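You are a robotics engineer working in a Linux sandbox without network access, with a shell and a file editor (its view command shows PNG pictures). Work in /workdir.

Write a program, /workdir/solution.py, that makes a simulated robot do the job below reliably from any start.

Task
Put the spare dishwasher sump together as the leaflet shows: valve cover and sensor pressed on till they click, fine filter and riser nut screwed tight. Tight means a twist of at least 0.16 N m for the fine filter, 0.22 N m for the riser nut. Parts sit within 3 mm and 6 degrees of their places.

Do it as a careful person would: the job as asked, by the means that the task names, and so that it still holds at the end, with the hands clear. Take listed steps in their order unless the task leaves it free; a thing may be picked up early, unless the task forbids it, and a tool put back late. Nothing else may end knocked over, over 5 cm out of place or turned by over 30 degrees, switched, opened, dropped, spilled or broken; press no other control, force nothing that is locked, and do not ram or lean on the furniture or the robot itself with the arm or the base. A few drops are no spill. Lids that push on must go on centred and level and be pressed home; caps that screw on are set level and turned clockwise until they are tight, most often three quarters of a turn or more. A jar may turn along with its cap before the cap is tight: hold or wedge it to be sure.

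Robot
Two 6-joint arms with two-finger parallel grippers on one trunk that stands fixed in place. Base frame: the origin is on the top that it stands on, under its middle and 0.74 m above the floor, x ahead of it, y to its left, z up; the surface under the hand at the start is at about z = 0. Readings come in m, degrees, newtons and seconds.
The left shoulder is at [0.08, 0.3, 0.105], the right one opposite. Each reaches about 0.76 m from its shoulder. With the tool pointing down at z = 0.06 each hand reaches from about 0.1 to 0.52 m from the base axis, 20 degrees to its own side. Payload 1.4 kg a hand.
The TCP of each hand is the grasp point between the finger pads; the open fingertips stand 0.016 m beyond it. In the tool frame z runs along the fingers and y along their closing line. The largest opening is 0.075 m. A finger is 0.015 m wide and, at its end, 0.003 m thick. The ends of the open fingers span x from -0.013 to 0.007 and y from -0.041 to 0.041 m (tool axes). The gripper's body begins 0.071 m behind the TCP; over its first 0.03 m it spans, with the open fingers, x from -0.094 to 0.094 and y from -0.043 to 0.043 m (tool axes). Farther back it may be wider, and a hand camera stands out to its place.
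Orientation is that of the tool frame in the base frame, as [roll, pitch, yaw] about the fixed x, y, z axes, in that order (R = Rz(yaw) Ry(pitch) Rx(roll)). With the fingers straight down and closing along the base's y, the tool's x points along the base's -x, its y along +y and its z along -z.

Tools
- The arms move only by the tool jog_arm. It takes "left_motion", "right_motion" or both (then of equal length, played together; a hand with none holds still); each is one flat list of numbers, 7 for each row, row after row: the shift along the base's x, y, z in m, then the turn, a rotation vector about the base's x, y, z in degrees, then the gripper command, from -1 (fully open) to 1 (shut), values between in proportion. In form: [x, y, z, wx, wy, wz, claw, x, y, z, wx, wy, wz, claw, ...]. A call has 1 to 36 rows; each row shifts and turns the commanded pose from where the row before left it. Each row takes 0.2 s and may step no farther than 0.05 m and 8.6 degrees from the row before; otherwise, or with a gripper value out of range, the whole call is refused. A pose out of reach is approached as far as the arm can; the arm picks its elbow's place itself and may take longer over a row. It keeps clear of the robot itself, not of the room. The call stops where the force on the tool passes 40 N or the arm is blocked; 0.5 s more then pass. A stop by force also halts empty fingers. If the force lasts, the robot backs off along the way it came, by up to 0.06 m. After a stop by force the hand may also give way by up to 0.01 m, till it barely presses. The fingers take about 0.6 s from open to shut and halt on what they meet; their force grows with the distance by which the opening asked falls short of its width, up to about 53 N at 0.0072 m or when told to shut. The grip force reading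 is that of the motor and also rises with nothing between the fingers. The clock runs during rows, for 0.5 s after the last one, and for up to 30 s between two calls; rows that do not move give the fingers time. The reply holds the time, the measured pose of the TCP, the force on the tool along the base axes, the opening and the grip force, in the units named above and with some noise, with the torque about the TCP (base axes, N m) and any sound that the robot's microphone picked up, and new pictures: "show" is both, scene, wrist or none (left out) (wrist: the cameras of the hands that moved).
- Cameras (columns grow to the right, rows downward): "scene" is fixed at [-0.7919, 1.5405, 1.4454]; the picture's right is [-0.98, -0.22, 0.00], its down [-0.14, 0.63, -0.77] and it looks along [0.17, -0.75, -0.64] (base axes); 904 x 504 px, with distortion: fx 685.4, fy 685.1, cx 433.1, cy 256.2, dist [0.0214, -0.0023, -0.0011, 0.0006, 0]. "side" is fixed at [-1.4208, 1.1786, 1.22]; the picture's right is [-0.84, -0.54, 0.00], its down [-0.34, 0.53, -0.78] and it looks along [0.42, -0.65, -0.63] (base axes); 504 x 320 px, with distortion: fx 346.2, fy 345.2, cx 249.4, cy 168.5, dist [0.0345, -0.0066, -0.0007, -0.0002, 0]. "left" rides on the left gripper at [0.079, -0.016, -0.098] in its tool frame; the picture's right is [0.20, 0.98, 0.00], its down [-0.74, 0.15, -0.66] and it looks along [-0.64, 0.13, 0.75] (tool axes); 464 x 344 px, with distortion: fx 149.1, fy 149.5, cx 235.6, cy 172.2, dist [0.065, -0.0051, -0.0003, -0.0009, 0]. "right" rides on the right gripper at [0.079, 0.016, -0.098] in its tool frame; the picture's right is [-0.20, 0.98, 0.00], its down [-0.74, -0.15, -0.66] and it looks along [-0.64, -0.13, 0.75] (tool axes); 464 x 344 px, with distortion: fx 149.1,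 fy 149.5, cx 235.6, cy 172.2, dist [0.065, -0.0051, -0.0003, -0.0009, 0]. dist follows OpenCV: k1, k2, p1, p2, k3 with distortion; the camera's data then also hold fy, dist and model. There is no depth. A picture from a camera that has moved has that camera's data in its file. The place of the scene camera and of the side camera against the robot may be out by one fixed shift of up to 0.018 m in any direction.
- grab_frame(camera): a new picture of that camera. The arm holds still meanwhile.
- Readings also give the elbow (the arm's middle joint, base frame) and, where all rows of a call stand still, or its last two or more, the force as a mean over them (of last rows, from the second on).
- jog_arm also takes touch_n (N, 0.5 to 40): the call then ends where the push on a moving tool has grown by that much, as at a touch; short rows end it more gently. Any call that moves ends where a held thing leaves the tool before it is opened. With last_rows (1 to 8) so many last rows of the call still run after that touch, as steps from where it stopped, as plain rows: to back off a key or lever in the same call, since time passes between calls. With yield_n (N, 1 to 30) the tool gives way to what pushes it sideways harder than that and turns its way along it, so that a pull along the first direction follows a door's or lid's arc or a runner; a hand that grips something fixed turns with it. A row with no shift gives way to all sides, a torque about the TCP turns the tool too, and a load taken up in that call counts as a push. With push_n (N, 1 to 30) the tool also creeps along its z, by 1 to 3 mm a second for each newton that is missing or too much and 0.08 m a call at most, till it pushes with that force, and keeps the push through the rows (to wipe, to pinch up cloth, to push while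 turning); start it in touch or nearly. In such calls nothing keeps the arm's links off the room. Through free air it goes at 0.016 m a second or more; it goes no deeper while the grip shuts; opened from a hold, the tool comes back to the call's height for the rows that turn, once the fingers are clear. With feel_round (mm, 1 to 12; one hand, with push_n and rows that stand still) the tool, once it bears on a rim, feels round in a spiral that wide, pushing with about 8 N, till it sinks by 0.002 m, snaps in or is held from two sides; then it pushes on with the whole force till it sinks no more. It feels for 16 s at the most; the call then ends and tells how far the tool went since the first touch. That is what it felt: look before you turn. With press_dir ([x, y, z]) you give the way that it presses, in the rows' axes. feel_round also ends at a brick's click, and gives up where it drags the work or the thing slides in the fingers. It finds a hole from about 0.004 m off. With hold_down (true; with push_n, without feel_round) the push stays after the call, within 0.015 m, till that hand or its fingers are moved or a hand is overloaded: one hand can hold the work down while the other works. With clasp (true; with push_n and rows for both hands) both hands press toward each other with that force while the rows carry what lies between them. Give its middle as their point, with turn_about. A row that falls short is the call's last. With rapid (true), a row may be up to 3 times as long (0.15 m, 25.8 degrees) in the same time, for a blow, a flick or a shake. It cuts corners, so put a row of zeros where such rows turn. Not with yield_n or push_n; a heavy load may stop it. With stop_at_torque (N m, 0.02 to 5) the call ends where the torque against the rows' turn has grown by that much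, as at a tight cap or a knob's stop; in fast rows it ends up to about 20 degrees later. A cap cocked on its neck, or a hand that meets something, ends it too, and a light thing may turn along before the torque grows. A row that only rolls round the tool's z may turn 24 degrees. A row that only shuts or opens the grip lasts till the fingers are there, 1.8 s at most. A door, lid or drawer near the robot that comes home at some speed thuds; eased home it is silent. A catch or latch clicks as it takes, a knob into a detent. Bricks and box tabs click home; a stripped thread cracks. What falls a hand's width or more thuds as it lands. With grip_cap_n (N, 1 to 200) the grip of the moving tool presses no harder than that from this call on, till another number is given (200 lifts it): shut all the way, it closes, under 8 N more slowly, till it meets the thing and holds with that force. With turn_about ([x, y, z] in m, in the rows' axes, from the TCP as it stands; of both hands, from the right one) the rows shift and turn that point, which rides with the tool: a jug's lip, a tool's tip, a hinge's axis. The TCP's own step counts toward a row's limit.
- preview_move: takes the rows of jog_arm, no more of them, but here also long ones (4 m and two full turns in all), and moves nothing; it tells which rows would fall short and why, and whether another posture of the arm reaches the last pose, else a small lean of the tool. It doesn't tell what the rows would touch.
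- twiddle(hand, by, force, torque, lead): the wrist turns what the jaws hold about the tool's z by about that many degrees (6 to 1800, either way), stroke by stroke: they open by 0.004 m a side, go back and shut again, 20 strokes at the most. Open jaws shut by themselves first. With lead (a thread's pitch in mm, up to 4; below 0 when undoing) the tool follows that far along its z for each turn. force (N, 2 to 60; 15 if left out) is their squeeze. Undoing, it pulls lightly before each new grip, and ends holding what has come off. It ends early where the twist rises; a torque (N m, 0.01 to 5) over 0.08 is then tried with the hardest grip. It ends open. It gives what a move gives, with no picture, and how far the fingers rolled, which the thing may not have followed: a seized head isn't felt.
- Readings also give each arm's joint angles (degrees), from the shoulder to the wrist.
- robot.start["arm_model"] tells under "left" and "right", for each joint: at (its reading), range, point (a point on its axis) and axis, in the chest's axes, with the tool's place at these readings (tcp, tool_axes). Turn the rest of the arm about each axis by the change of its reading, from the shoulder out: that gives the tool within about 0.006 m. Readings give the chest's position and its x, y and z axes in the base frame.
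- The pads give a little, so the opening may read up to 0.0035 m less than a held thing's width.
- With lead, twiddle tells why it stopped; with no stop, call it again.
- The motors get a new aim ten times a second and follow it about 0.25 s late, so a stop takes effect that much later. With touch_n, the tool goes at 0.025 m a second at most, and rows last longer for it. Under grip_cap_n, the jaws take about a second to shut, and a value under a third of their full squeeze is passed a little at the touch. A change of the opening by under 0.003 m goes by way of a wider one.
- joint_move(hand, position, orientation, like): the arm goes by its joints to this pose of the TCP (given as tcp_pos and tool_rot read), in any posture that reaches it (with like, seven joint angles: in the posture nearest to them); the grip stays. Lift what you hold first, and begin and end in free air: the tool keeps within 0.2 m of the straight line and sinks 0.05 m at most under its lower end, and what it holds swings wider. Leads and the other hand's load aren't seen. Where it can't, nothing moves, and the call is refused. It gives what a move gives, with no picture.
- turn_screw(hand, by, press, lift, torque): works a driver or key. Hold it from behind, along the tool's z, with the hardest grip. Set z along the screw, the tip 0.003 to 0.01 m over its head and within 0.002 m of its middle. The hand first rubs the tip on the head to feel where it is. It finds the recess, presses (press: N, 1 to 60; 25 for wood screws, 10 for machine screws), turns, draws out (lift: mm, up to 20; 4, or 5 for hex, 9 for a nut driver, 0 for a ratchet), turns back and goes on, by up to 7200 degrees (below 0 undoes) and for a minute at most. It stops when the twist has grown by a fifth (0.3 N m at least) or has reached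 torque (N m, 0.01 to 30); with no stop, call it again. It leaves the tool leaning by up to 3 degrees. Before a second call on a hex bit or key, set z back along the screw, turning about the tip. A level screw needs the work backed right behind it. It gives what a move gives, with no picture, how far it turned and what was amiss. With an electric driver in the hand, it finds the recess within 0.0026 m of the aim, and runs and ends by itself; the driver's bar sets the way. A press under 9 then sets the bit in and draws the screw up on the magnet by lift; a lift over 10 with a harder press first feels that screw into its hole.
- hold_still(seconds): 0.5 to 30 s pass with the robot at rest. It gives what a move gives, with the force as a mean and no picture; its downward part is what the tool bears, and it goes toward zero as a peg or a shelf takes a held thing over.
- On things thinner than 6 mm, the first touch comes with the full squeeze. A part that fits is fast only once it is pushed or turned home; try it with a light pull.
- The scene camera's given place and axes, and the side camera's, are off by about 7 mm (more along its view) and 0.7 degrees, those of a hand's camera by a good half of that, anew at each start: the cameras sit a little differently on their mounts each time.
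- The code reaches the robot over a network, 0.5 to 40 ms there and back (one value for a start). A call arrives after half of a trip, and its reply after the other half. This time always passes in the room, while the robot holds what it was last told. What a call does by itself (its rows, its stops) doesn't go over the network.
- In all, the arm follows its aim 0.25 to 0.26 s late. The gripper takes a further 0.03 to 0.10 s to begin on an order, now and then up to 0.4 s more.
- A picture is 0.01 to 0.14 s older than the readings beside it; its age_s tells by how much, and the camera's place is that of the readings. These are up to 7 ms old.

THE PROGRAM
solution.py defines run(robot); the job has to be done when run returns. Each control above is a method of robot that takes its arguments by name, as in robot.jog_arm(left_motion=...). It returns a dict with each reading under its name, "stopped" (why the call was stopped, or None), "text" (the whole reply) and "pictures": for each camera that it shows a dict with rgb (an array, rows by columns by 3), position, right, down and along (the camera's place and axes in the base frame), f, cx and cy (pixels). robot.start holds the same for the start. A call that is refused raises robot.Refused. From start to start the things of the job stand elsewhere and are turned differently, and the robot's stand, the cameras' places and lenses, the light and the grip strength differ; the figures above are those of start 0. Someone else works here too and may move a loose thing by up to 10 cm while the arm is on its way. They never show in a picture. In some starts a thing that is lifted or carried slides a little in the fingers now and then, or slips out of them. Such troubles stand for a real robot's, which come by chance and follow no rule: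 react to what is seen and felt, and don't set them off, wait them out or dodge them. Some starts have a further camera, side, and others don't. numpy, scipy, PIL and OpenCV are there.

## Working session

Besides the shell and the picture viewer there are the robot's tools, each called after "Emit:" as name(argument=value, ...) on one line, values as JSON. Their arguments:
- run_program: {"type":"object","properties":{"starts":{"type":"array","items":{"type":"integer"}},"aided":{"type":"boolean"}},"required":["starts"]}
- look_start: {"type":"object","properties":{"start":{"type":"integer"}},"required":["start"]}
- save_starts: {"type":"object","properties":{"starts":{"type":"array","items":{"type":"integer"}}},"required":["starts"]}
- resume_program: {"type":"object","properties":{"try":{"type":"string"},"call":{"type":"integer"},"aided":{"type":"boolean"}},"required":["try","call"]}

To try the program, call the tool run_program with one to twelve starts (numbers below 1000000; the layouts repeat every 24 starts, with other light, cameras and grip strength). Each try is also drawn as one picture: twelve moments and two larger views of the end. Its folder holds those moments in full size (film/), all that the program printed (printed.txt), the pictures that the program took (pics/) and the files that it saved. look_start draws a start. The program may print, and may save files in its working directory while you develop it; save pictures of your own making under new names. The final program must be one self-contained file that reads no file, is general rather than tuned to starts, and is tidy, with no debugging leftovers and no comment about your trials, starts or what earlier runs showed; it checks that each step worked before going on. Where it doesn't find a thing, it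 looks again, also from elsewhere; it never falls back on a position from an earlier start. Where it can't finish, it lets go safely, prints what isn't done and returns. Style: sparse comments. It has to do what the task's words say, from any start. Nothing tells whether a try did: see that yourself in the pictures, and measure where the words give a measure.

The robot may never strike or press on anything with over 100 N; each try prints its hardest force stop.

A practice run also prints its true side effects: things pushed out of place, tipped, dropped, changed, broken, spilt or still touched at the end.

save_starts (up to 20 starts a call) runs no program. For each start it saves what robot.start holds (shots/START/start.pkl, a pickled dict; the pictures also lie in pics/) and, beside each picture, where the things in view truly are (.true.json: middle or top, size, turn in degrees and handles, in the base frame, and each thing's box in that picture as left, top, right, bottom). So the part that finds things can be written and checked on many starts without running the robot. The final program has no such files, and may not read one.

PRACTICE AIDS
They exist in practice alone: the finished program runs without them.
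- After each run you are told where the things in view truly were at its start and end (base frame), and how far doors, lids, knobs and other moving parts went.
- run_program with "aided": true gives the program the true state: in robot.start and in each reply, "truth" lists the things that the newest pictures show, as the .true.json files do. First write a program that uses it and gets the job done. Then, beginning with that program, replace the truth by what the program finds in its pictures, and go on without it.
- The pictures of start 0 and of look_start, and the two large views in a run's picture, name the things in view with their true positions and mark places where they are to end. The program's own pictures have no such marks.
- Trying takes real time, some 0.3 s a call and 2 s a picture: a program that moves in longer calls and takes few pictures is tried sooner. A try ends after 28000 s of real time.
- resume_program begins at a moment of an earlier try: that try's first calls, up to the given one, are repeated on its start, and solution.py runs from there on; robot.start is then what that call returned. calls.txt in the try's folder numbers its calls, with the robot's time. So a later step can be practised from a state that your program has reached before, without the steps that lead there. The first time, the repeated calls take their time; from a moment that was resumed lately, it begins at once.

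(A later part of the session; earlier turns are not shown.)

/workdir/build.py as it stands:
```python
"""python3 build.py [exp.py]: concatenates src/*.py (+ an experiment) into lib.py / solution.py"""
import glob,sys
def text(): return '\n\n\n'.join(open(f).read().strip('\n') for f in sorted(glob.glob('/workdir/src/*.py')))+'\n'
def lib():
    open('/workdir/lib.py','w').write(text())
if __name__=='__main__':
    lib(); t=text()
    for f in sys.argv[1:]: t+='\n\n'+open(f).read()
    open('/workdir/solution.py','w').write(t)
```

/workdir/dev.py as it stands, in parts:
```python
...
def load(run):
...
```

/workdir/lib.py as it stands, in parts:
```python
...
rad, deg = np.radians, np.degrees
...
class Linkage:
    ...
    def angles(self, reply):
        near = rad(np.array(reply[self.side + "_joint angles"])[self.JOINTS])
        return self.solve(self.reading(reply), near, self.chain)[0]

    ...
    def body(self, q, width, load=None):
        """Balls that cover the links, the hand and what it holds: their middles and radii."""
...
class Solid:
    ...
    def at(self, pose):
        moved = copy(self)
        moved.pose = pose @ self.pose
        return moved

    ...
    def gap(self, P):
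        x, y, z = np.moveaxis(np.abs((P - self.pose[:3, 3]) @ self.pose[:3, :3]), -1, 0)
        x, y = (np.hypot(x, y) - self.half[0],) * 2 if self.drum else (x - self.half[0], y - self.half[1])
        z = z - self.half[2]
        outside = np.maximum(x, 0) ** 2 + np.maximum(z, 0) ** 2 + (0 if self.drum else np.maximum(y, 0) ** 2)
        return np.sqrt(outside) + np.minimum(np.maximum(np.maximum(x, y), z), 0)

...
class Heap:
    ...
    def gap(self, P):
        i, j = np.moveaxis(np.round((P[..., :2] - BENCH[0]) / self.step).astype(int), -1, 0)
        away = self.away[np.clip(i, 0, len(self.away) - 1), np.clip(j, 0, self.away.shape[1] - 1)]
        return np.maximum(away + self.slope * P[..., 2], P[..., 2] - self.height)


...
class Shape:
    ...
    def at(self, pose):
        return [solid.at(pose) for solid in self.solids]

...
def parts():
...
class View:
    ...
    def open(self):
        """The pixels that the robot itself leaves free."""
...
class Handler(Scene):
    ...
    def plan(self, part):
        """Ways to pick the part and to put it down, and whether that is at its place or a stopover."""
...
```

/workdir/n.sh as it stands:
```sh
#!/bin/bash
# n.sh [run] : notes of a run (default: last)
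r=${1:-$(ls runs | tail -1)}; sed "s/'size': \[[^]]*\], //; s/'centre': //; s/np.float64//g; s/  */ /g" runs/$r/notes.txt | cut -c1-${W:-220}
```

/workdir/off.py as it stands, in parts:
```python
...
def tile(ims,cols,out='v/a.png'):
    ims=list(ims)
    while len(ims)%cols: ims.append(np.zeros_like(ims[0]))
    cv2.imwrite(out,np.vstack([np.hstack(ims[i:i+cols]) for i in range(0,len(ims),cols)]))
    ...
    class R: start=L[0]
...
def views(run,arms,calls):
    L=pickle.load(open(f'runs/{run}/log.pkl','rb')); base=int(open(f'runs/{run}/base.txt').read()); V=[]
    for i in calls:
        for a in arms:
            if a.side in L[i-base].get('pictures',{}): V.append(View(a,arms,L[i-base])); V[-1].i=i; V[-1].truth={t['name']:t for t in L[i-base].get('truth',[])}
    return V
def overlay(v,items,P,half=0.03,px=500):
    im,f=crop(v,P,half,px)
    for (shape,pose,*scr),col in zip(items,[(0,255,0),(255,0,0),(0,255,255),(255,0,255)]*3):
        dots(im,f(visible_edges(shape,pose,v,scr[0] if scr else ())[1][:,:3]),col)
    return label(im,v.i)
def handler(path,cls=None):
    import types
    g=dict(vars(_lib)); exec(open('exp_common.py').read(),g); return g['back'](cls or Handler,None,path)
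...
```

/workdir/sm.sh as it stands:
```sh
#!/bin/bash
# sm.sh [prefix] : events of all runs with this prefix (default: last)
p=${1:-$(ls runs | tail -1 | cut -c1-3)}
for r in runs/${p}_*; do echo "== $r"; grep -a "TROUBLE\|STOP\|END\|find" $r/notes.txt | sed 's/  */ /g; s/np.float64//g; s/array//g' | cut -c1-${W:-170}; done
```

Emit:
run_program(starts=[25,28,31,32,33,34], aided=true)

```text
start 25: the program ran to its end; ended at 17 s after 9 calls; force stops 0; side effects: none; picture: runs/025_start25/film.png
truly, at the start (base frame, m): spare sump unit middle [0.262, 0.201, 0.041], turned -87.0 degrees; riser seal middle [0.159, 0.431, 0.016], turned -87.0 degrees; sieve plate middle [0.266, 0.436, 0.026], turned -87.0 degrees; coarse strainer middle [0.095, 0.103, 0.025], turned -132.0 degrees; valve cover middle [0.074, -0.159, 0.008], turned -21.0 degrees; fine filter middle [0.403, -0.168, 0.034], turned -110.0 degrees; riser nut middle [0.216, -0.067, 0.013], turned -144.0 degrees; red tea towel middle [0.315, -0.288, 0.021], its own corners [[0.189, -0.292, 0.001], [0.281, -0.338, 0.001], [0.454, -0.237, 0.001], [0.345, -0.334, 0.023]], 19% lying open; sump leaflet middle [0.55, 0.191, 0.133], turned -90.0 degrees; beige parts tray middle [0.266, -0.044, 0.007], turned -90.0 degrees; blue parts tray middle [0.236, 0.435, 0.008], turned -87.0 degrees; green glass cloth middle [0.268, 0.682, 0.022], its own corners [[0.322, 0.734, 0.007], [0.283, 0.636, 0.001], [0.331, 0.653, 0.032], [0.203, 0.808, 0.001]], 25% lying open
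truly, at the end (base frame, m): spare sump unit middle [0.262, 0.201, 0.041], turned -87.0 degrees; riser seal middle [0.159, 0.431, 0.016], turned -87.0 degrees; sieve plate middle [0.266, 0.436, 0.026], turned -87.0 degrees; coarse strainer middle [0.095, 0.103, 0.025], turned -132.0 degrees; valve cover middle [0.074, -0.159, 0.008], turned -21.0 degrees; fine filter middle [0.403, -0.168, 0.034], turned -110.0 degrees; riser nut middle [0.216, -0.067, 0.013], turned -144.0 degrees; blue parts tray middle [0.236, 0.435, 0.008], turned -87.0 degrees; red tea towel middle [0.315, -0.288, 0.021], its own corners [[0.189, -0.292, 0.001], [0.281, -0.338, 0.001], [0.454, -0.237, 0.001], [0.345, -0.334, 0.023]], 19% lying open; green glass cloth middle [0.268, 0.682, 0.022], its own corners [[0.322, 0.734, 0.007], [0.283, 0.636, 0.001], [0.331, 0.653, 0.032], [0.203, 0.808, 0.001]], 25% lying open; beige parts tray middle [0.266, -0.044, 0.007], turned -90.0 degrees; sump leaflet middle [0.55, 0.191, 0.133], turned -90.0 degrees
Stopped: an arm met something while looking round
Not done: riser seal, valve ball, water sensor, valve cover, sieve plate, riser nut, fine filter, coarse strainer

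start 28: the program ran to its end; ended at 293 s after 147 calls; force stops 0; side effects: none; picture: runs/025_start28/film.png
truly, at the start (base frame, m): spare sump unit middle [0.287, 0.192, 0.041], turned -87.0 degrees; riser seal middle [0.194, 0.434, 0.016], turned -82.0 degrees; sieve plate middle [0.383, 0.496, 0.024], turned -140.0 degrees; coarse strainer middle [0.397, -0.183, 0.025], turned -150.0 degrees; valve cover middle [0.108, 0.0, 0.008], turned -134.0 degrees; fine filter middle [0.273, -0.096, 0.038], turned -131.0 degrees; riser nut middle [0.404, -0.045, 0.009], turned 154.0 degrees; red tea towel middle [0.315, -0.288, 0.021], its own corners [[0.189, -0.292, 0.001], [0.281, -0.338, 0.001], [0.454, -0.237, 0.001], [0.345, -0.334, 0.023]], 19% lying open; sump leaflet middle [0.55, 0.191, 0.133], turned -90.0 degrees; blue parts tray middle [0.271, 0.446, 0.008], turned -82.0 degrees; beige parts tray middle [0.266, -0.044, 0.007], turned -90.0 degrees; green glass cloth middle [0.268, 0.682, 0.022], its own corners [[0.322, 0.734, 0.007], [0.283, 0.636, 0.001], [0.331, 0.653, 0.032], [0.203, 0.808, 0.001]], 25% lying open; drain pump motor middle [0.325, 0.191, -0.271], turned -90.0 degrees; spares tray middle [0.325, 0.351, -0.306], turned -90.0 degrees; beige narrow tray middle [0.275, -0.149, -0.305], turned -90.0 degrees; spray disc middle [0.205, -0.149, -0.302], turned -90.0 degrees
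truly, at the end (base frame, m): spare sump unit middle [0.287, 0.192, 0.041], turned -87.0 degrees; valve ball middle [0.243, 0.177, 0.048], turned -29.0 degrees; riser seal middle [0.292, 0.144, 0.057], turned 144.0 degrees; sieve plate middle [0.383, 0.496, 0.024], turned -140.0 degrees; coarse strainer middle [0.397, -0.183, 0.025], turned -150.0 degrees; valve cover middle [0.108, 0.0, 0.008], turned -134.0 degrees; water sensor middle [0.188, -0.034, 0.012], turned 116.0 degrees; fine filter middle [0.273, -0.096, 0.038], turned -131.0 degrees; riser nut middle [0.404, -0.045, 0.009], turned 154.0 degrees; beige parts tray middle [0.266, -0.044, 0.007], turned -90.0 degrees; blue parts tray middle [0.271, 0.445, 0.008], turned -82.0 degrees; red tea towel middle [0.315, -0.288, 0.021], its own corners [[0.189, -0.292, 0.001], [0.281, -0.338, 0.001], [0.454, -0.237, 0.001], [0.345, -0.334, 0.023]], 19% lying open; green glass cloth middle [0.268, 0.682, 0.022], its own corners [[0.322, 0.734, 0.007], [0.283, 0.636, 0.001], [0.331, 0.653, 0.032], [0.203, 0.808, 0.001]], 25% lying open; spray disc middle [0.205, -0.149, -0.302], turned -90.0 degrees; beige narrow tray middle [0.275, -0.149, -0.305], turned -90.0 degrees; scrap tray middle [0.325, 0.031, -0.306], turned -90.0 degrees
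Traceback (most recent call last):
  File "solution.py", line 1703, in run
    _run(robot)
    ~~~~^^^^^^^
  File "solution.py", line 1636, in run
    job.install(part)
    ~~~~~~~~~~~^^^^^^
  File "solution.py", line 1618, in install
    astray, part.done = False, self.advance(part)
                               ~~~~~~~~~~~~^^^^^^
  File "solution.py", line 1692, in _adv
    keep(S); return _advance(S,part)
                    ~~~~~~~~^^^^^^^^
  File "solution.py", line 1588, in advance
    (self.put_in if final else self.set_down)(part, put)
    ~~~~~~~~~~~~~~~~~~~~~~~~~~~~~~~~~~~~~~~~~^^^^^^^^^^^
  File "solution.py", line 1387, in set_down
    self.find(part, part.middle)
    ~~~~~~~~~^^^^^^^^^^^^^^^^^^^
  File "solution.py", line 1157, in find
    self.spot(part, views)
    ~~~~~~~~~^^^^^^^^^^^^^
  File "solution.py", line 1222, in spot
    for point in (point for level in (0, 0.012, 0.025) for point in blobs(part, views, grid + UP * level, known)):
                 ^^^^^^^^^^^^^^^^^^^^^^^^^^^^^^^^^^^^^^^^^^^^^^^^^^^^^^^^^^^^^^^^^^^^^^^^^^^^^^^^^^^^^^^^^^^^^^^^
  File "solution.py", line 1222, in <genexpr>
    for point in (point for level in (0, 0.012, 0.025) for point in blobs(part, views, grid + UP * level, known)):
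                                                                    ~~~~~^^^^^^^^^^^^^^^^^^^^^^^^^^^^^^^^^^^^^^^
  File "solution.py", line 827, in blobs
    score = cv2.filter2D(coverage(views, grid, part.paint), -1, inside / inside.sum() - around / around.sum())
                         ~~~~~~~~^^^^^^^^^^^^^^^^^^^^^^^^^
  File "solution.py", line 779, in coverage
    return (painted / (total + 2e4)).astype(np.float32)
           ^^^^^^^^^^^^^^^^^^^^^^^^^^^^^^^^
AttributeError: 'float' object has no attribute 'astype'

start 31: the program ran to its end; ended at 757 s after 425 calls; force stops 0; side effects: none; picture: runs/025_start31/film.png
truly, at the start (base frame, m): spare sump unit middle [0.321, 0.152, 0.041], turned -87.0 degrees; valve ball middle [0.214, -0.132, 0.012], turned -53.0 degrees; riser seal middle [0.223, 0.39, 0.016], turned -90.0 degrees; sieve plate middle [0.301, 0.476, 0.025], turned -139.0 degrees; coarse strainer middle [0.394, -0.257, 0.025], turned 163.0 degrees; valve cover middle [0.429, -0.18, 0.008], turned 110.0 degrees; water sensor middle [0.171, 0.05, 0.01], turned 62.0 degrees; fine filter middle [0.296, -0.098, 0.038], turned -27.0 degrees; riser nut middle [0.293, -0.239, 0.009], turned -28.0 degrees; red tea towel middle [0.349, -0.324, 0.021], its own corners [[0.224, -0.327, 0.001], [0.316, -0.373, 0.001], [0.489, -0.273, 0.001], [0.376, -0.37, 0.022]], 19% lying open; blue parts tray middle [0.301, 0.39, 0.008], turned -90.0 degrees; beige parts tray middle [0.301, -0.079, 0.007], turned -90.0 degrees; sump leaflet middle [0.586, 0.156, 0.133], turned -90.0 degrees; green glass cloth middle [0.303, 0.647, 0.022], its own corners [[0.358, 0.699, 0.007], [0.318, 0.6, 0.001], [0.367, 0.617, 0.032], [0.238,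 0.773, 0.001]], 25% lying open
truly, at the end (base frame, m): spare sump unit middle [0.321, 0.152, 0.041], turned -87.0 degrees; sieve plate middle [0.303, 0.15, 0.072], turned -87.0 degrees; coarse strainer middle [0.3, 0.193, 0.078], turned -87.0 degrees; valve cover middle [0.276, 0.137, 0.051], turned -73.0 degrees; fine filter middle [0.301, 0.193, 0.049], turned 37.0 degrees; riser nut middle [0.326, 0.104, 0.073], turned -159.0 degrees; blue parts tray middle [0.301, 0.39, 0.008], turned -90.0 degrees; red tea towel middle [0.349, -0.323, 0.021], its own corners [[0.224, -0.327, 0.001], [0.316, -0.373, 0.001], [0.49, -0.273, 0.001], [0.376, -0.37, 0.024]], 19% lying open; green glass cloth middle [0.303, 0.647, 0.022], its own corners [[0.358, 0.699, 0.007], [0.318, 0.6, 0.001], [0.367, 0.617, 0.032], [0.238, 0.773, 0.001]], 25% lying open; beige parts tray middle [0.301, -0.079, 0.007], turned -90.0 degrees
The sump is assembled.

start 32: the program ran to its end; ended at 819 s after 366 calls; force stops 0; side effects: none; picture: runs/025_start32/film.png
truly, at the start (base frame, m): spare sump unit middle [0.315, 0.158, 0.041], turned -88.0 degrees; valve ball middle [0.185, 0.041, 0.008], turned -67.0 degrees; riser seal middle [0.215, 0.39, 0.016], turned -88.0 degrees; sieve plate middle [0.323, 0.393, 0.026], turned -88.0 degrees; coarse strainer middle [0.435, -0.115, 0.025], turned -113.0 degrees; valve cover middle [0.142, 0.066, 0.008], turned 24.0 degrees; water sensor middle [0.339, -0.224, 0.01], turned -151.0 degrees; fine filter middle [0.327, -0.125, 0.038], turned 133.0 degrees; riser nut middle [0.15, -0.127, 0.009], turned -64.0 degrees; red tea towel middle [0.35, -0.323, 0.021], its own corners [[0.225, -0.327, 0.001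], [0.316, -0.373, 0.001], [0.49, -0.273, 0.001], [0.38, -0.37, 0.023]], 19% lying open; blue parts tray middle [0.293, 0.392, 0.008], turned -88.0 degrees; beige parts tray middle [0.299, -0.085, 0.007], turned -91.0 degrees; sump leaflet middle [0.586, 0.156, 0.133], turned -90.0 degrees; green glass cloth middle [0.303, 0.647, 0.022], its own corners [[0.358, 0.699, 0.007], [0.318, 0.6, 0.001], [0.367, 0.617, 0.032], [0.238, 0.773, 0.001]], 25% lying open
truly, at the end (base frame, m): spare sump unit middle [0.315, 0.158, 0.041], turned -88.0 degrees; sieve plate middle [0.297, 0.157, 0.072], turned -88.0 degrees; coarse strainer middle [0.435, -0.115, 0.025], turned -113.0 degrees; fine filter middle [0.33, -0.123, 0.038], turned 134.0 degrees; riser nut middle [0.319, 0.11, 0.073], turned -18.0 degrees; blue parts tray middle [0.293, 0.392, 0.008], turned -88.0 degrees; beige parts tray middle [0.299, -0.085, 0.007], turned -91.0 degrees; sump leaflet middle [0.586, 0.156, 0.133], turned -90.0 degrees; green glass cloth middle [0.303, 0.647, 0.022], its own corners [[0.358, 0.699, 0.007], [0.318, 0.6, 0.001], [0.367, 0.617, 0.032], [0.238, 0.773, 0.001]], 25% lying open
fine filter: no hand can take it from where it lies
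fine filter: no hand can take it from where it lies
fine filter: the fine filter is nowhere to be seen
fine filter: the left arm finds no free way
Traceback (most recent call last):
  File "solution.py", line 1703, in run
    _run(robot)
    ~~~~^^^^^^^
  File "solution.py", line 1636, in run
    job.install(part)
    ~~~~~~~~~~~^^^^^^
  File "solution.py", line 1617, in install
    self.recover(part)
    ~~~~~~~~~~~~^^^^^^
  File "solution.py", line 1694, in _rec
    keep(S); return _recover(S,part)
                    ~~~~~~~~^^^^^^^^
  File "solution.py", line 1610, in recover
    self.find(part, point)
    ~~~~~~~~~^^^^^^^^^^^^^
  File "solution.py", line 1157, in find
    self.spot(part, views)
    ~~~~~~~~~^^^^^^^^^^^^^
  File "solution.py", line 1222, in spot
    for point in (point for level in (0, 0.012, 0.025) for point in blobs(part, views, grid + UP * level, known)):
                 ^^^^^^^^^^^^^^^^^^^^^^^^^^^^^^^^^^^^^^^^^^^^^^^^^^^^^^^^^^^^^^^^^^^^^^^^^^^^^^^^^^^^^^^^^^^^^^^^
  File "solution.py", line 1222, in <genexpr>
    for point in (point for level in (0, 0.012, 0.025) for point in blobs(part, views, grid + UP * level, known)):
                                                                    ~~~~~^^^^^^^^^^^^^^^^^^^^^^^^^^^^^^^^^^^^^^^
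  File "solution.py", line 827, in blobs
    score = cv2.filter2D(coverage(views, grid, part.paint), -1, inside / inside.sum() - around / around.sum())
                         ~~~~~~~~^^^^^^^^^^^^^^^^^^^^^^^^^
  File "solution.py", line 779, in coverage
    return (painted / (total + 2e4)).astype(np.float32)
           ^^^^^^^^^^^^^^^^^^^^^^^^^^^^^^^^
AttributeError: 'float' object has no attribute 'astype'

start 33: the program ran to its end; ended at 804 s after 306 calls; force stops 0; side effects: none; picture: runs/025_start33/film.png
truly, at the start (base frame, m): spare sump unit middle [0.352, 0.191, 0.041], turned -90.0 degrees; valve ball middle [0.2, 0.089, 0.008], turned -28.0 degrees; riser seal middle [0.259, 0.426, 0.016], turned -90.0 degrees; sieve plate middle [0.305, 0.5, 0.026], turned -40.0 degrees; coarse strainer middle [0.344, -0.097, 0.029], turned 139.0 degrees; valve cover middle [0.382, -0.024, 0.012], turned 175.0 degrees; water sensor middle [0.182, -0.042, 0.01], turned 100.0 degrees; fine filter middle [0.338, -0.228, 0.034], turned -94.0 degrees; riser nut middle [0.165, -0.126, 0.009], turned 30.0 degrees; red tea towel middle [0.387, -0.291, 0.023], its own corners [[0.265, -0.292, 0.001], [0.341, -0.338, 0.001], [0.504, -0.224, 0.001], [0.426, -0.343, 0.012]], 18% lying open; blue parts tray middle [0.337, 0.426, 0.008], turned -90.0 degrees; beige parts tray middle [0.337, -0.044, 0.007], turned -90.0 degrees; sump leaflet middle [0.621, 0.191, 0.133], turned -90.0 degrees; green glass cloth middle [0.339, 0.682, 0.022], its own corners [[0.393, 0.734, 0.007], [0.354, 0.636, 0.001], [0.402, 0.653, 0.032], [0.273, 0.808, 0.001]], 25% lying open; beige narrow tray middle [0.346, -0.149, -0.305], turned -90.0 degrees
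truly, at the end (base frame, m): spare sump unit middle [0.352, 0.191, 0.041], turned -90.0 degrees; riser seal middle [0.354, 0.143, 0.057], turned 134.0 degrees; sieve plate middle [0.305, 0.5, 0.026], turned -40.0 degrees; coarse strainer middle [0.348, -0.034, 0.029], turned 125.0 degrees; valve cover middle [0.386, -0.021, 0.012], turned 174.0 degrees; water sensor middle [0.164, 0.036, 0.008], turned -16.0 degrees; fine filter middle [0.338, -0.228, 0.034], turned -94.0 degrees; riser nut middle [0.165, -0.126, 0.009], turned 30.0 degrees; blue parts tray middle [0.336, 0.426, 0.008], turned -90.0 degrees; red tea towel middle [0.387, -0.291, 0.023], its own corners [[0.265, -0.292, 0.001], [0.341, -0.338, 0.001], [0.504, -0.224, 0.001], [0.426, -0.343, 0.012]], 18% lying open; green glass cloth middle [0.339, 0.682, 0.022], its own corners [[0.393, 0.734, 0.007], [0.354, 0.636, 0.001], [0.402, 0.653, 0.032], [0.273, 0.808, 0.001]], 25% lying open; beige parts tray middle [0.336, -0.043, 0.007], turned -90.0 degrees
water sensor: the fingers came down on something
water sensor: the fingers came down on something
water sensor: the fingers came down on something
water sensor: the fingers came down on something
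water sensor: it has slipped in the fingers
water sensor: it has slipped in the fingers
Stopped: the water sensor could not be fitted
Not done: water sensor, valve cover, sieve plate, riser nut, fine filter, coarse strainer

start 34: the program ran to its end; ended at 1077 s after 515 calls; force stops 0; side effects: tea towel was pushed out of place; picture: runs/025_start34/film.png
truly, at the start (base frame, m): spare sump unit middle [0.307, 0.01, 0.041], turned -91.0 degrees; valve ball middle [0.132, -0.126, 0.008], turned 75.0 degrees; riser seal middle [0.22, 0.247, 0.016], turned -91.0 degrees; sieve plate middle [0.328, 0.244, 0.026], turned -91.0 degrees; coarse strainer middle [0.348, -0.324, 0.029], turned -19.0 degrees; valve cover middle [0.323, -0.396, 0.008], turned 175.0 degrees; water sensor middle [0.145, -0.066, 0.01], turned 86.0 degrees; fine filter middle [0.374, -0.198, 0.038], turned -97.0 degrees; riser nut middle [0.224, -0.193, 0.013], turned 132.0 degrees; blue parts tray middle [0.298, 0.245, 0.008], turned -91.0 degrees; beige parts tray middle [0.306, -0.243, 0.007], turned -97.0 degrees; red tea towel middle [0.35, -0.465, 0.021], its own corners [[0.224, -0.469, 0.001], [0.315, -0.515, 0.001], [0.489, -0.411, 0.003], [0.381, -0.513, 0.018]], 19% lying open; green glass cloth middle [0.303, 0.505, 0.022], its own corners [[0.358, 0.557, 0.007], [0.318, 0.459, 0.001], [0.367, 0.476, 0.032], [0.238, 0.631, 0.001]], 25% lying open; sump leaflet middle [0.586, 0.014, 0.133], turned -90.0 degrees
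truly, at the end (base frame, m): spare sump unit middle [0.307, 0.01, 0.041], turned -91.0 degrees; valve ball middle [0.261, 0.0, 0.048], turned -56.0 degrees; riser seal middle [0.308, -0.038, 0.057], turned 105.0 degrees; sieve plate middle [0.328, 0.244, 0.026], turned -91.0 degrees; coarse strainer middle [0.342, -0.171, 0.029], turned 0.0 degrees; valve cover middle [0.166, 0.038, 0.012], turned -151.0 degrees; fine filter middle [0.278, -0.123, 0.034], turned -179.0 degrees; riser nut middle [0.224, -0.193, 0.013], turned 132.0 degrees; green glass cloth middle [0.303, 0.505, 0.022], its own corners [[0.358, 0.557, 0.007], [0.318, 0.459, 0.001], [0.367, 0.476, 0.032], [0.238, 0.631, 0.001]], 25% lying open; blue parts tray middle [0.298, 0.245, 0.008], turned -91.0 degrees; beige parts tray middle [0.306, -0.243, 0.007], turned -97.0 degrees; red tea towel middle [0.2, -0.072, 0.03], its own corners [[0.169, -0.155, 0.001], [0.257, -0.248, 0.005], [0.315, -0.142, 0.051], [0.214, -0.044, 0.072]], 33% lying open
valve cover: the valve cover is nowhere to be seen
valve cover: the valve cover is nowhere to be seen
valve cover: the valve cover is nowhere to be seen
valve cover: it does not go in
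valve cover: the valve cover is nowhere to be seen
valve cover: the valve cover is nowhere to be seen
Stopped: the valve cover could not be fitted
Not done: valve cover, sieve plate, riser nut, fine filter, coarse strainer
```

```bash
cd /workdir && ./sm.sh
```

```text
== runs/025_start25
7 STOP stopped in row 11 (right hand): the arm was blocked; the commanded pose is now the measured one
9 END 18 1
== runs/025_start28
127 find water sensor (([253.2, -7.7, 12. ]), (89.24005820648786))
147 END 459 81
== runs/025_start31
425 END 1249 77
== runs/025_start32
258 find_sump 0.88 [-1.4 0.2 0.4 2.3 1.4 1.3]
265 find fine filter (([379.5, 139.4, 59. ]), (89.37102778065415))
265 TROUBLE fine filter no hand can take it from where it lies
271 find_sump 0.89 [ 0.3 -0.9 -0.8 1.2 1.8 -0.4]
277 find fine filter (([392.6, 204.3, 56. ]), (89.673131574514))
277 TROUBLE fine filter no hand can take it from where it lies
283 find_sump 0.74 [-0. 0.1 -0.4 0.9 1.3 1. ]
287 find fine filter (([381.8, 21.1, 68. ]), (87.74673245825302))
296 find fine filter (([113. , -21.8, 52.8]), (0.0055353635953336615))
337 find fine filter None
337 TROUBLE fine filter the fine filter is nowhere to be seen
343 find_sump 0.84 [-0.1 0. 0.2 0.8 1.9 0.1]
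351 find fine filter (([380.6, 153.5, 73.3]), (90.76914330110014))
361 find fine filter (([59.7, 38. , 36.6]), (87.5942591901354))
361 TROUBLE fine filter the left arm finds no free way
366 find_sump 0.68 [ 0.9 0.1 1.9 -4.1 -5.1 -1. ]
366 END 1293 118
== runs/025_start33
96 TROUBLE water sensor the fingers came down on something
102 find_sump 0.87 [ 0.2 -0.5 0.5 4.5 1.6 -3.1]
110 find water sensor (([175.8, -40.6, 9.5]), (179.9994135793078))
116 TROUBLE water sensor the fingers came down on something
122 find_sump 0.87 [-0.1 0.2 0.2 2.7 2. -0.3]
130 find water sensor (([175.8, -40.6, 9.5]), (179.99921038029927))
136 TROUBLE water sensor the fingers came down on something
142 find_sump 0.88 [-0.1 0.1 -0.2 2.5 1. -1.3]
150 find water sensor (([176.6, -40.7, 9.5]), (179.99885696798268))
156 TROUBLE water sensor the fingers came down on something
162 find_sump 0.88 [0. 0. 0.1 0.6 1.1 1.7]
170 find water sensor (([175.7, -40.4, 9.5]), (179.999750619163))
185 TROUBLE water sensor it has slipped in the fingers
197 find water sensor (([156.1, -36.5, 9.5]), (179.99992070929179))
202 find_sump 0.86 [-0.3 0. 0. 1.1 -0.1 -1.4]
226 find water sensor (([159.2, -28.1, 8.4]), (93.25760144062417))
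254 find water sensor (([159.9, -20.5, 15.5]), (179.9991099144601))
276 find water sensor (([168.4, 35.6, 8.5]), (93.9838463778876))
291 TROUBLE water sensor it has slipped in the fingers
305 find water sensor (([159. , 36.8, 8.4]), (93.17580320184274))
306 END 1232 232
== runs/025_start34
134 find valve cover (([ 319.6, -393.9, 8. ]), (0.0023777001313156536))
172 find valve cover None
172 TROUBLE valve cover the valve cover is nowhere to be seen
177 find_sump 0.65 [ 0.4 -0.5 0.1 4.1 0.7 -2.1]
214 find valve cover (([ 320.3, -393.7, 8. ]), (0.0019478510346252632))
223 find valve cover (([ 319.6, -393.9, 8. ]), (0.004678561252597157))
260 find valve cover None
260 TROUBLE valve cover the valve cover is nowhere to be seen
265 find_sump 0.7 [-0.3 0.4 -0.3 0.3 0.5 1.2]
272 find valve cover (([ 316.9, -402.5, 8. ]), (179.997340820313))
310 find valve cover None
310 TROUBLE valve cover the valve cover is nowhere to be seen
315 find_sump 0.67 [ 0.1 -0.1 0.3 1.5 2.1 1.3]
352 find valve cover (([ 320.2, -392.8, 8. ]), (0.0010258739640732902))
431 TROUBLE valve cover it does not go in
472 find valve cover None
472 TROUBLE valve cover the valve cover is nowhere to be seen
477 find_sump 0.59 [-0.1 0. 0.2 1.5 -0.3 -2.2]
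514 find valve cover None
514 TROUBLE valve cover the valve cover is nowhere to be seen
515 END 2539 140
```

```bash
cd /workdir
python3 - <<'E'
from off import *
for run in ('025_start25','024_start25'):
    L=pickle.load(open(f'runs/{run}/log.pkl','rb'))
    for i in (5,7): print(run,i,L[i]['t'],L[i]['right_joint angles'],L[i]['right_tcp_pos'],L[i]['right_contact_force'],L[i]['left_tcp_pos'],L[i]['stopped'])
E
./n.sh 025_start28 | awk '$1>=100' | grep -av KEEP | cut -c1-150;  ./n.sh 025_start32 | awk '$1>=240 && $1<262' | grep -av KEEP | cut -c1-150; ./n.sh 025_start33 | awk '$1>=86 && ($1<97 || $1>170)' | grep -av "KEEP\| sump " | cut -c1-150
```

```text
025_start25 5 8.4 [21.2, -16.1, 0.0, 112.7, 83.1, 89.8, 76.8] [0.22, -0.1916, 0.1495] [1.0, 0.0, 0.7] [0.2222, 0.1908, 0.1504] None
025_start25 7 11.8 [-19.4, -13.4, 0.0, 118.8, 84.6, 66.5, -18.9] [0.2, -0.293, 0.1331] [0.3, -0.2, -0.4] [0.1992, 0.2932, 0.1316] stopped in row 11 (right hand): the arm was blocked; the commanded pose is now the measured one
024_start25 5 8.4 [21.3, -16.2, 0.0, 113.0, 83.0, 89.8, 77.0] [0.219, -0.1914, 0.1489] [1.5, -0.5, 0.0] [0.2213, 0.1911, 0.1497] None
024_start25 7 11.8 [-21.0, -13.7, 0.0, 119.3, 85.4, 64.7, -24.9] [0.1973, -0.2945, 0.1331] [0.6, 2.8, 0.3] [0.1995, 0.3002, 0.1297] None
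102 sump 0.91 [ 0.3 -0.4 0.4 -0.9 0.6 -1.7]
102 place valve ball 1 [ 0.1 -0.4 0.6 1.4 0.4 -0. ] {[0.243, 0.177, 0.048], 'tilt': 33} 0.52
102 extract 0.7619 0.03074 -15
105 hover water sensor 0.94 [ 0.6 -0.9 -0. -0.1 0. 2.9]
111 down [-0.2 -0.7 -4.5 -7.9 4.8 3. ]
115 grip 0.018 36.7 [-0.1 0.8 0.8 4.3 3.6 -0.8]
119 setdown [-0.4 -0.7 -0.7 0.4 -1. 1.8] water sensor {[0.246, -0.006, 0.012], 'tilt': 89}
127 find water sensor (array([253.2, -7.7, 12. ]), (89.24005820648786))
129 hover water sensor 0.97 [-1.3 -3.8 -0.4 0.1 -0.1 -6.7]
135 down [ 0.8 0.3 -1.5 -5.6 2.6 -2.3]
138 grip 0.0146 38.7 [-0.3 -0.5 0.6 1. -2.8 5.5]
140 inhand 0.88 [ -0.9 0.2 -0.1 -2. -21.5 -1. ] 0.0146 (array([-5.9, 5.4, -0.1]), 90)
142 inhand 0.82 [ -0.7 -0. 0.1 -3.6 -19.8 -2.8] 0.0146 (array([-5.3, 3.6, -0.5]), 8)
145 setdown [ -1. -1.4 6. -18.6 -7.9 3.9] water sensor {[0.214, -0.037, 0.018], 'tilt': 5}
147 END 459 81
243 stroke 0.0367 13 [-0.5 -0.8 -0. ] [1.5 0.8 0.6] [-19. -8. -8.] stopped in row 6 (left hand): the torque 
250 stroke 0.0364 2 [ 0.2 -0. 0.6] [-0.1 -1. -0.5] [-13. -30. -2.] stopped in row 4 (left hand): the torque 
253 sump 0.85 [ 0.2 0.4 0.2 0.2 -0.2 2.5]
253 place riser nut 0.84 [ 0. -0.4 0.9 22.1 3.9 -1.4] {[0.319, 0.11, 0.073], 'tilt': 0} 0.89
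258 find_sump 0.88 [-1.4 0.2 0.4 2.3 1.4 1.3]
87 in [ 0.3 -0.1 -0.4 -1.7 -1.1 -1. ] [-2.1 0.7 -0.3]
90 place valve ball 1 [ 0.2 -0.1 0.7 0.4 0.8 -0. ] {[0.306, 0.179, 0.048], 'tilt': 30} 0.68
93 hover water sensor 0.93 [ 0.5 0.5 0. -0. -0. -0. ]
95 down [ 1.9 -1.7 -56. -55.6 -42.4 20.3]
96 TROUBLE water sensor the fingers came down on something
173 hover water sensor 0.76 [ 1.5 -0.4 0.1 -0. -0. -0. ]
178 down [ 0.3 -0.4 -17.6 -3.8 -4.4 2.5]
181 grip 0.0146 32.4 [ 0.5 -3.5 -3.8 -10.9 -15.5 21. ]
183 inhand 0.78 [ -1. -0.9 -0.6 14.2 -14.2 4.8] 0.0146 (array([ 3.4, 0.7, -1.5]), 179)
185 inhand 0.18 [-0.8 -0.2 -0.2 1.9 5.2 0.3] 0.0146 (array([ 5.5, 0.8, -0.6]), 95)
185 TROUBLE water sensor it has slipped in the fingers
189 setdown [ 0.6 0.8 2.8 -0.5 -0.5 -4.5] water sensor {[0.163, -0.039, 0.012], 'tilt': 178}
197 find water sensor (array([156.1, -36.5, 9.5]), (179.99992070929179))
202 find_sump 0.86 [-0.3 0. 0. 1.1 -0.1 -1.4]
205 hover water sensor 0.9 [ 0.7 -0.5 0.1 0. -0.1 0. ]
208 down [ 0.5 0.1 -2.3 -6.1 6.2 -1.1]
212 grip 0.0143 33.3 [ 0.7 -0.3 -3.1 -1.6 -4.6 1.8]
214 inhand 0.94 [ 1.8 -0.2 0.3 8.4 1.1 3.4] 0.0143 (array([ 4. , -1. , -1.5]), 175)
216 inhand 0.61 [-1.8 0.2 -0.4 -0.1 37.9 0.8] 0.0143 (array([ 6.1, 0.9, -0.1]), 94)
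218 setdown [ 0.3 0.5 0.6 10.3 3.7 2.6] water sensor {[0.164, -0.029, 0.008], 'tilt': 91}
226 find water sensor (array([159.2, -28.1, 8.4]), (93.25760144062417))
229 hover water sensor 1 [ -0.8 3. -0.3 -0. -0. -13.7]
235 down [ 0.6 -0.6 -1.2 3.6 3.4 -0.9]
239 grip 0.0146 32 [-0.3 -0.2 0.4 -0.6 0.1 -3.3]
241 inhand 0.97 [-0.9 0.7 0.6 4.2 25.6 4.1] 0.0146 (array([ 4.6, -3.7, -0.6]), 90)
243 inhand 0.42 [ 1.2 -0.2 1.2 -0.7 57.8 -0.8] 0.0146 (array([ 3.9, -2.3, 0. ]), 8)
245 setdown [-0.8 -0.6 0.1 0.3 2.3 0.8] water sensor {[0.163, -0.022, 0.01], 'tilt': 11}
254 find water sensor (array([159.9, -20.5, 15.5]), (179.9991099144601))
256 hover water sensor 0.88 [ 0.7 -0.8 0.1 0.1 -0.1 -0. ]
258 down [-0.9 -0.3 -0.4 2.3 -0.1 3.6]
260 grip 0.0146 31.9 [-0.3 0.6 1.5 -0.2 -4.9 -0.4]
262 inhand 1 [ 0.2 -0.3 -0.5 10.5 -2.7 3.5] 0.0146 (array([ 4.1, -0.3, -6.2]), 1)
264 inhand 0.45 [-1.4 -0.2 -0.5 -1.7 11.5 -1.8] 0.0146 (array([ 7.3, 7.1, -0.3]), 85)
267 setdown [-0.2 -0.3 0.3 4. 0.5 0.5] water sensor {[0.17, 0.037, 0.008], 'tilt': 85}
276 find water sensor (array([168.4, 35.6, 8.5]), (93.9838463778876))
279 hover water sensor 0.69 [-2.2 -4.4 -0.2 -0.1 0. -0. ]
283 down [-0.4 -1.2 -4.5 -7.8 1.1 -1.6]
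287 grip 0.0146 31.3 [-0.5 -0.4 -0.1 1.7 2.1 7.4]
289 inhand 0.6 [-1.5 -0.3 -0.2 -5.2 18.9 -4.5] 0.0146 (array([ 5.9, 3.4, -1.3]), 90)
291 inhand 0.24 [ 1.9 0.5 0.9 -4.6 17. -2.5] 0.0146 (array([ 4.3, 1.1, -2.5]), 6)
291 TROUBLE water sensor it has slipped in the fingers
296 setdown [ 0.2 1. 0.7 8.2 -2.4 0.9] water sensor {[0.164, 0.036, 0.008], 'tilt': 92}
305 find water sensor (array([159. , 36.8, 8.4]), (93.17580320184274))
306 END 1232 232
```

```bash
cd /workdir && python3 - <<'E'
from off import *
run='025_start33'; L=pickle.load(open(f'runs/{run}/log.pkl','rb')); C=pickle.load(open(f'runs/{run}/calls.pkl','rb'))
for i in range(92,97):
    k=C[i][1]; s=[x for x in k if x.endswith('motion')][0]; h=s[:-7]; R=np.reshape(k[s],(-1,7)); print(i,h,len(R),R[:,:6].sum(0).round(3),{a:b for a,b in k.items() if a!=s},L[i][h+'_tcp_pos'],L[i][h+'_joint angles'],L[i][h+'_contact_force'],(L[i]['stopped'] or '')[:70])
S=handler(f'runs/{run}/state_90.pkl',Job); pl=S.plan(S.parts[2]); w=pl[0]; print(w.cost,deg(w.q),deg(w.arm.limits).T)
ims=[]
for v in views(run,S.arms,[93]): ims.append(cv2.resize(np.ascontiguousarray(v.colours[::-1,::-1,::-1]).astype(np.uint8),(540,400)))
run='025_start34'; S=handler(f'runs/{run}/state_134.pkl',Job); p=S.parts[3]
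for v in views(run,S.arms,range(126,137)): ims.append(cv2.resize(overlay(v,[(p.shape,p.pose)],p.middle,0.07,400),(540,400)))
tile(ims[:6],3)
E
./n.sh 025_start34 | awk '$1>=124 && $1<370' | grep -av "KEEP\|sump\|peck" | cut -c1-150
```

```text
92 right 14 [-0.025  0.347 -0.154 17.244 54.886 32.214] {} [0.1877, -0.0411, 0.0683] [42.2, 30.3, 0.0, 95.2, 80.5, 61.5, 43.3] [0.1, -2.6, 10.8] 
93 right 1 [0. 0. 0. 0. 0. 0.] {'show': 'wrist'} [0.1877, -0.0413, 0.0685] [42.2, 30.3, 0.0, 95.2, 80.6, 61.5, 43.3] [0.5, -1.1, 9.7] 
94 right 6 [ 0.     0.001 -0.036 -0.987  0.462 -0.004] {} [0.1883, -0.0393, 0.0673] [41.6, 30.8, 0.0, 95.7, 79.7, 59.6, 42.2] [-0.1, -5.4, 25.2] 
95 right 7 [-0.    -0.001 -0.049 -2.874 -0.699  0.584] {'touch_n': 7} [0.1864, -0.0393, 0.0743] [41.3, 30.8, 0.0, 95.1, 81.6, 58.3, 41.7] [-0.6, -1.2, 3.2] stopped in row 4 (right hand): the force on the tool changed by as muc
96 right 7 [ 0.002 -0.001 -0.056 -3.163 -2.465  1.091] {} [0.1865, -0.0381, 0.0681] [41.6, 30.8, 0.0, 96.0, 79.7, 58.7, 42.3] [-0.5, -4.7, 25.5] 
1.4184559473755338 [42.4 35.9 99.2 71.8 61.9 43.7] [[-148.  -88.    2.  -88.    2. -118.]
 [ 173.  118.  175.   88.  178.  118.]]
124 press [-0.9 -0.1 -2.7 21.2 -9.4 -0.6] [1.6 0.1 8.3] snap
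126 place water sensor 0.64 [ 0. -0.6 -0. 4.3 1.5 -0. ] {[0.258, -0.047, 0.051], 'tilt': 0} 0.97
128 hover valve cover 0.34 [-0.9 1.3 0. -0. -0.1 0. ]
134 find valve cover (array([ 319.6, -393.9, 8. ]), (0.0023777001313156536))
136 hover valve cover 0.33 [ 0.3 3.2 0. -0. -0. 0. ]
172 find valve cover None
172 TROUBLE valve cover the valve cover is nowhere to be seen
184 place valve cover 0 [-0. -0. 0. -0. -0.1 -0. ] {[0.323, -0.396, 0.008], 'tilt': 0} 0
214 find valve cover (array([ 320.3, -393.7, 8. ]), (0.0019478510346252632))
217 hover valve cover 0.31 [-0.6 2.1 0. -0. -0. 0. ]
223 find valve cover (array([ 319.6, -393.9, 8. ]), (0.004678561252597157))
225 hover valve cover 0.22 [ 1.8 2.3 0. -0. -0. -0. ]
260 find valve cover None
260 TROUBLE valve cover the valve cover is nowhere to be seen
272 find valve cover (array([ 316.9, -402.5, 8. ]), (179.997340820313))
275 hover valve cover 0.17 [ 0.4 6. -0. 0. -0. -0. ]
310 find valve cover None
310 TROUBLE valve cover the valve cover is nowhere to be seen
322 place valve cover 0 [ 0. -0. -0. 0. 0. -0.] {[0.323, -0.396, 0.008], 'tilt': 0} 0
352 find valve cover (array([ 320.2, -392.8, 8. ]), (0.0010258739640732902))
355 hover valve cover 0.36 [-0.5 0.7 0. -0. -0. 0. ]
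357 down [-2.9 0.9 -1.5 -0.5 7.2 2.2]
362 grip 0.0283 31.9 [-11.5 1.8 -0.6 12.8 44.2 -16. ]
364 inhand 0.52 [ -1.4 -0.6 -0.6 1.1 -28.8 1.4] 0.0283 (array([ 3.3, -5.3, 0. ]), 7)
366 inhand 0.61 [ 0.6 -0.8 0.1 7.8 14. 2.1] 0.0283 (array([ 3.3, -1.4, 1. ]), 5)
```

View /workdir/v/a.png

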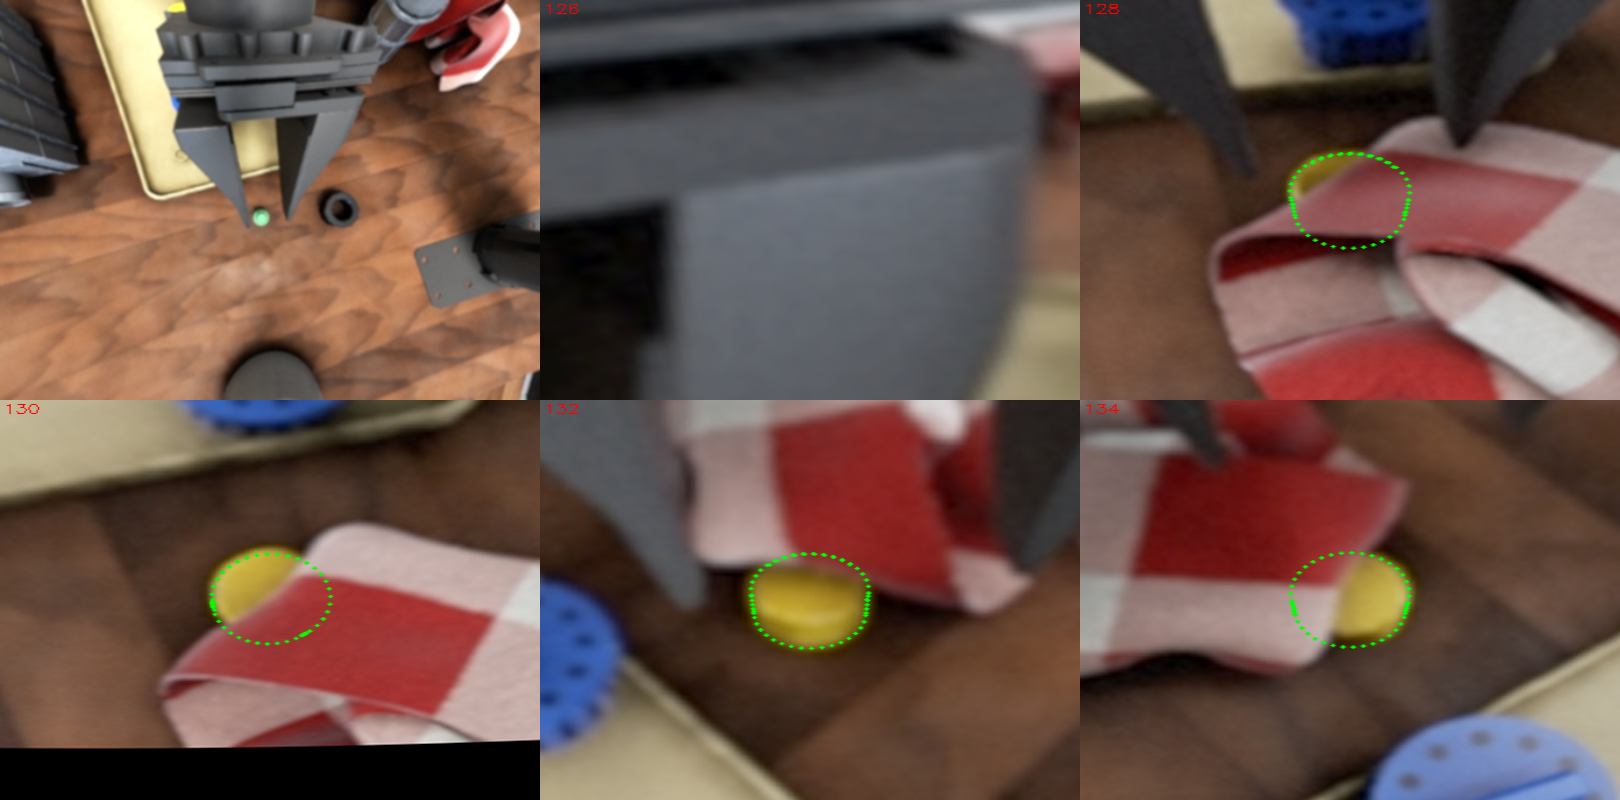

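```bash
cd /workdir && python3 - <<'E'
from off import *
run='025_start33'; L=pickle.load(open(f'runs/{run}/log.pkl','rb'))
S=handler(f'runs/{run}/state_90.pkl',Job); arm=S.arms[1]
for p in S.parts: print(p.name,None if p.pose is None else (1000*p.middle).round(),[ (i,t['centre']) for i in (40,91,93,100,110,116,130,150) for t in L[i].get('truth',[]) if t['name']==p.name and p.name[:4] in 'coar,valv'][:8] if p.name[-5:] in ('ainer','cover') else '')
for i in (92,94):
    q=arm.angles(L[i]); m,r=arm.body(q,0.028)
    for p in (S.parts[7],S.parts[6],S.parts[3]):
        if p.pose is not None: g=gap(p.shape.at(p.pose),m)-r; print(i,p.name,g.min().round(4),g.argmin(),(1000*m[g.argmin()]).round())
    print((1000*m[5:25]).round().tolist())
print(os.listdir(f'runs/{run}/film')[:14]); print(open(f'runs/{run}/calls.txt').read().split('\n')[91][:80])
E
```

```text
riser seal [349. 144.  59.] 
valve ball [302. 180.  49.] 
water sensor [176. -41.  10.] 
valve cover [377. -23.  12.] [(40, [0.382, -0.024, 0.012]), (91, [0.382, -0.024, 0.012]), (93, [0.382, -0.024, 0.012]), (100, [0.382, -0.024, 0.012]), (110, [0.382, -0.024, 0.012]), (116, [0.382, -0.023, 0.012]), (130, [0.382, -0.023, 0.012]), (150, [0.382, -0.023, 0.012])]
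sieve plate [300. 502.  25.] 
riser nut [ 159. -123.    9.] 
fine filter [ 332. -227.   34.] 
coarse strainer None [(40, [0.299, -0.02, 0.029]), (91, [0.299, -0.02, 0.029]), (93, [0.299, -0.02, 0.029]), (100, [0.303, -0.023, 0.029]), (110, [0.303, -0.023, 0.029]), (116, [0.302, -0.021, 0.029]), (130, [0.313, -0.035, 0.029]), (150, [0.323, -0.033, 0.029])]
92 fine filter 0.088 11 [291. -97.  79.]
92 valve cover 0.0644 13 [302. -18.  81.]
[[172.0, -196.0, 330.0], [216.0, -157.0, 307.0], [259.0, -118.0, 283.0], [303.0, -79.0, 260.0], [347.0, -40.0, 236.0], [332.0, -54.0, 164.0], [291.0, -97.0, 79.0], [297.0, -58.0, 80.0], [302.0, -18.0, 81.0], [263.0, -94.0, 102.0], [269.0, -54.0, 103.0], [274.0, -15.0, 104.0], [236.0, -91.0, 124.0], [241.0, -51.0, 125.0], [246.0, -11.0, 126.0], [290.0, -58.0, 130.0], [312.0, -61.0, 157.0], [337.0, -65.0, 189.0], [187.0, -30.0, 201.0], [234.0, -51.0, 178.0]]
94 fine filter 0.0871 11 [292. -97.  75.]
94 valve cover 0.0617 13 [303. -18.  78.]
[[174.0, -196.0, 329.0], [218.0, -158.0, 305.0], [262.0, -120.0, 280.0], [306.0, -81.0, 256.0], [349.0, -43.0, 231.0], [334.0, -57.0, 159.0], [292.0, -97.0, 75.0], [298.0, -57.0, 77.0], [303.0, -18.0, 78.0], [264.0, -94.0, 98.0], [270.0, -54.0, 100.0], [276.0, -15.0, 102.0], [237.0, -91.0, 121.0], [243.0, -51.0, 123.0], [249.0, -12.0, 125.0], [292.0, -59.0, 126.0], [314.0, -64.0, 153.0], [340.0, -69.0, 184.0], [190.0, -32.0, 200.0], [237.0, -53.0, 176.0]]
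['01_24s.png', '03_87s.png', '08_428s.png', '02_64s.png', '11_804s.png', '00_0s.png', '10_652s.png', '05_184s.png', '06_239s.png', '07_320s.png', '09_558s.png', '04_146s.png']
92 215.2 s jog_arm
```

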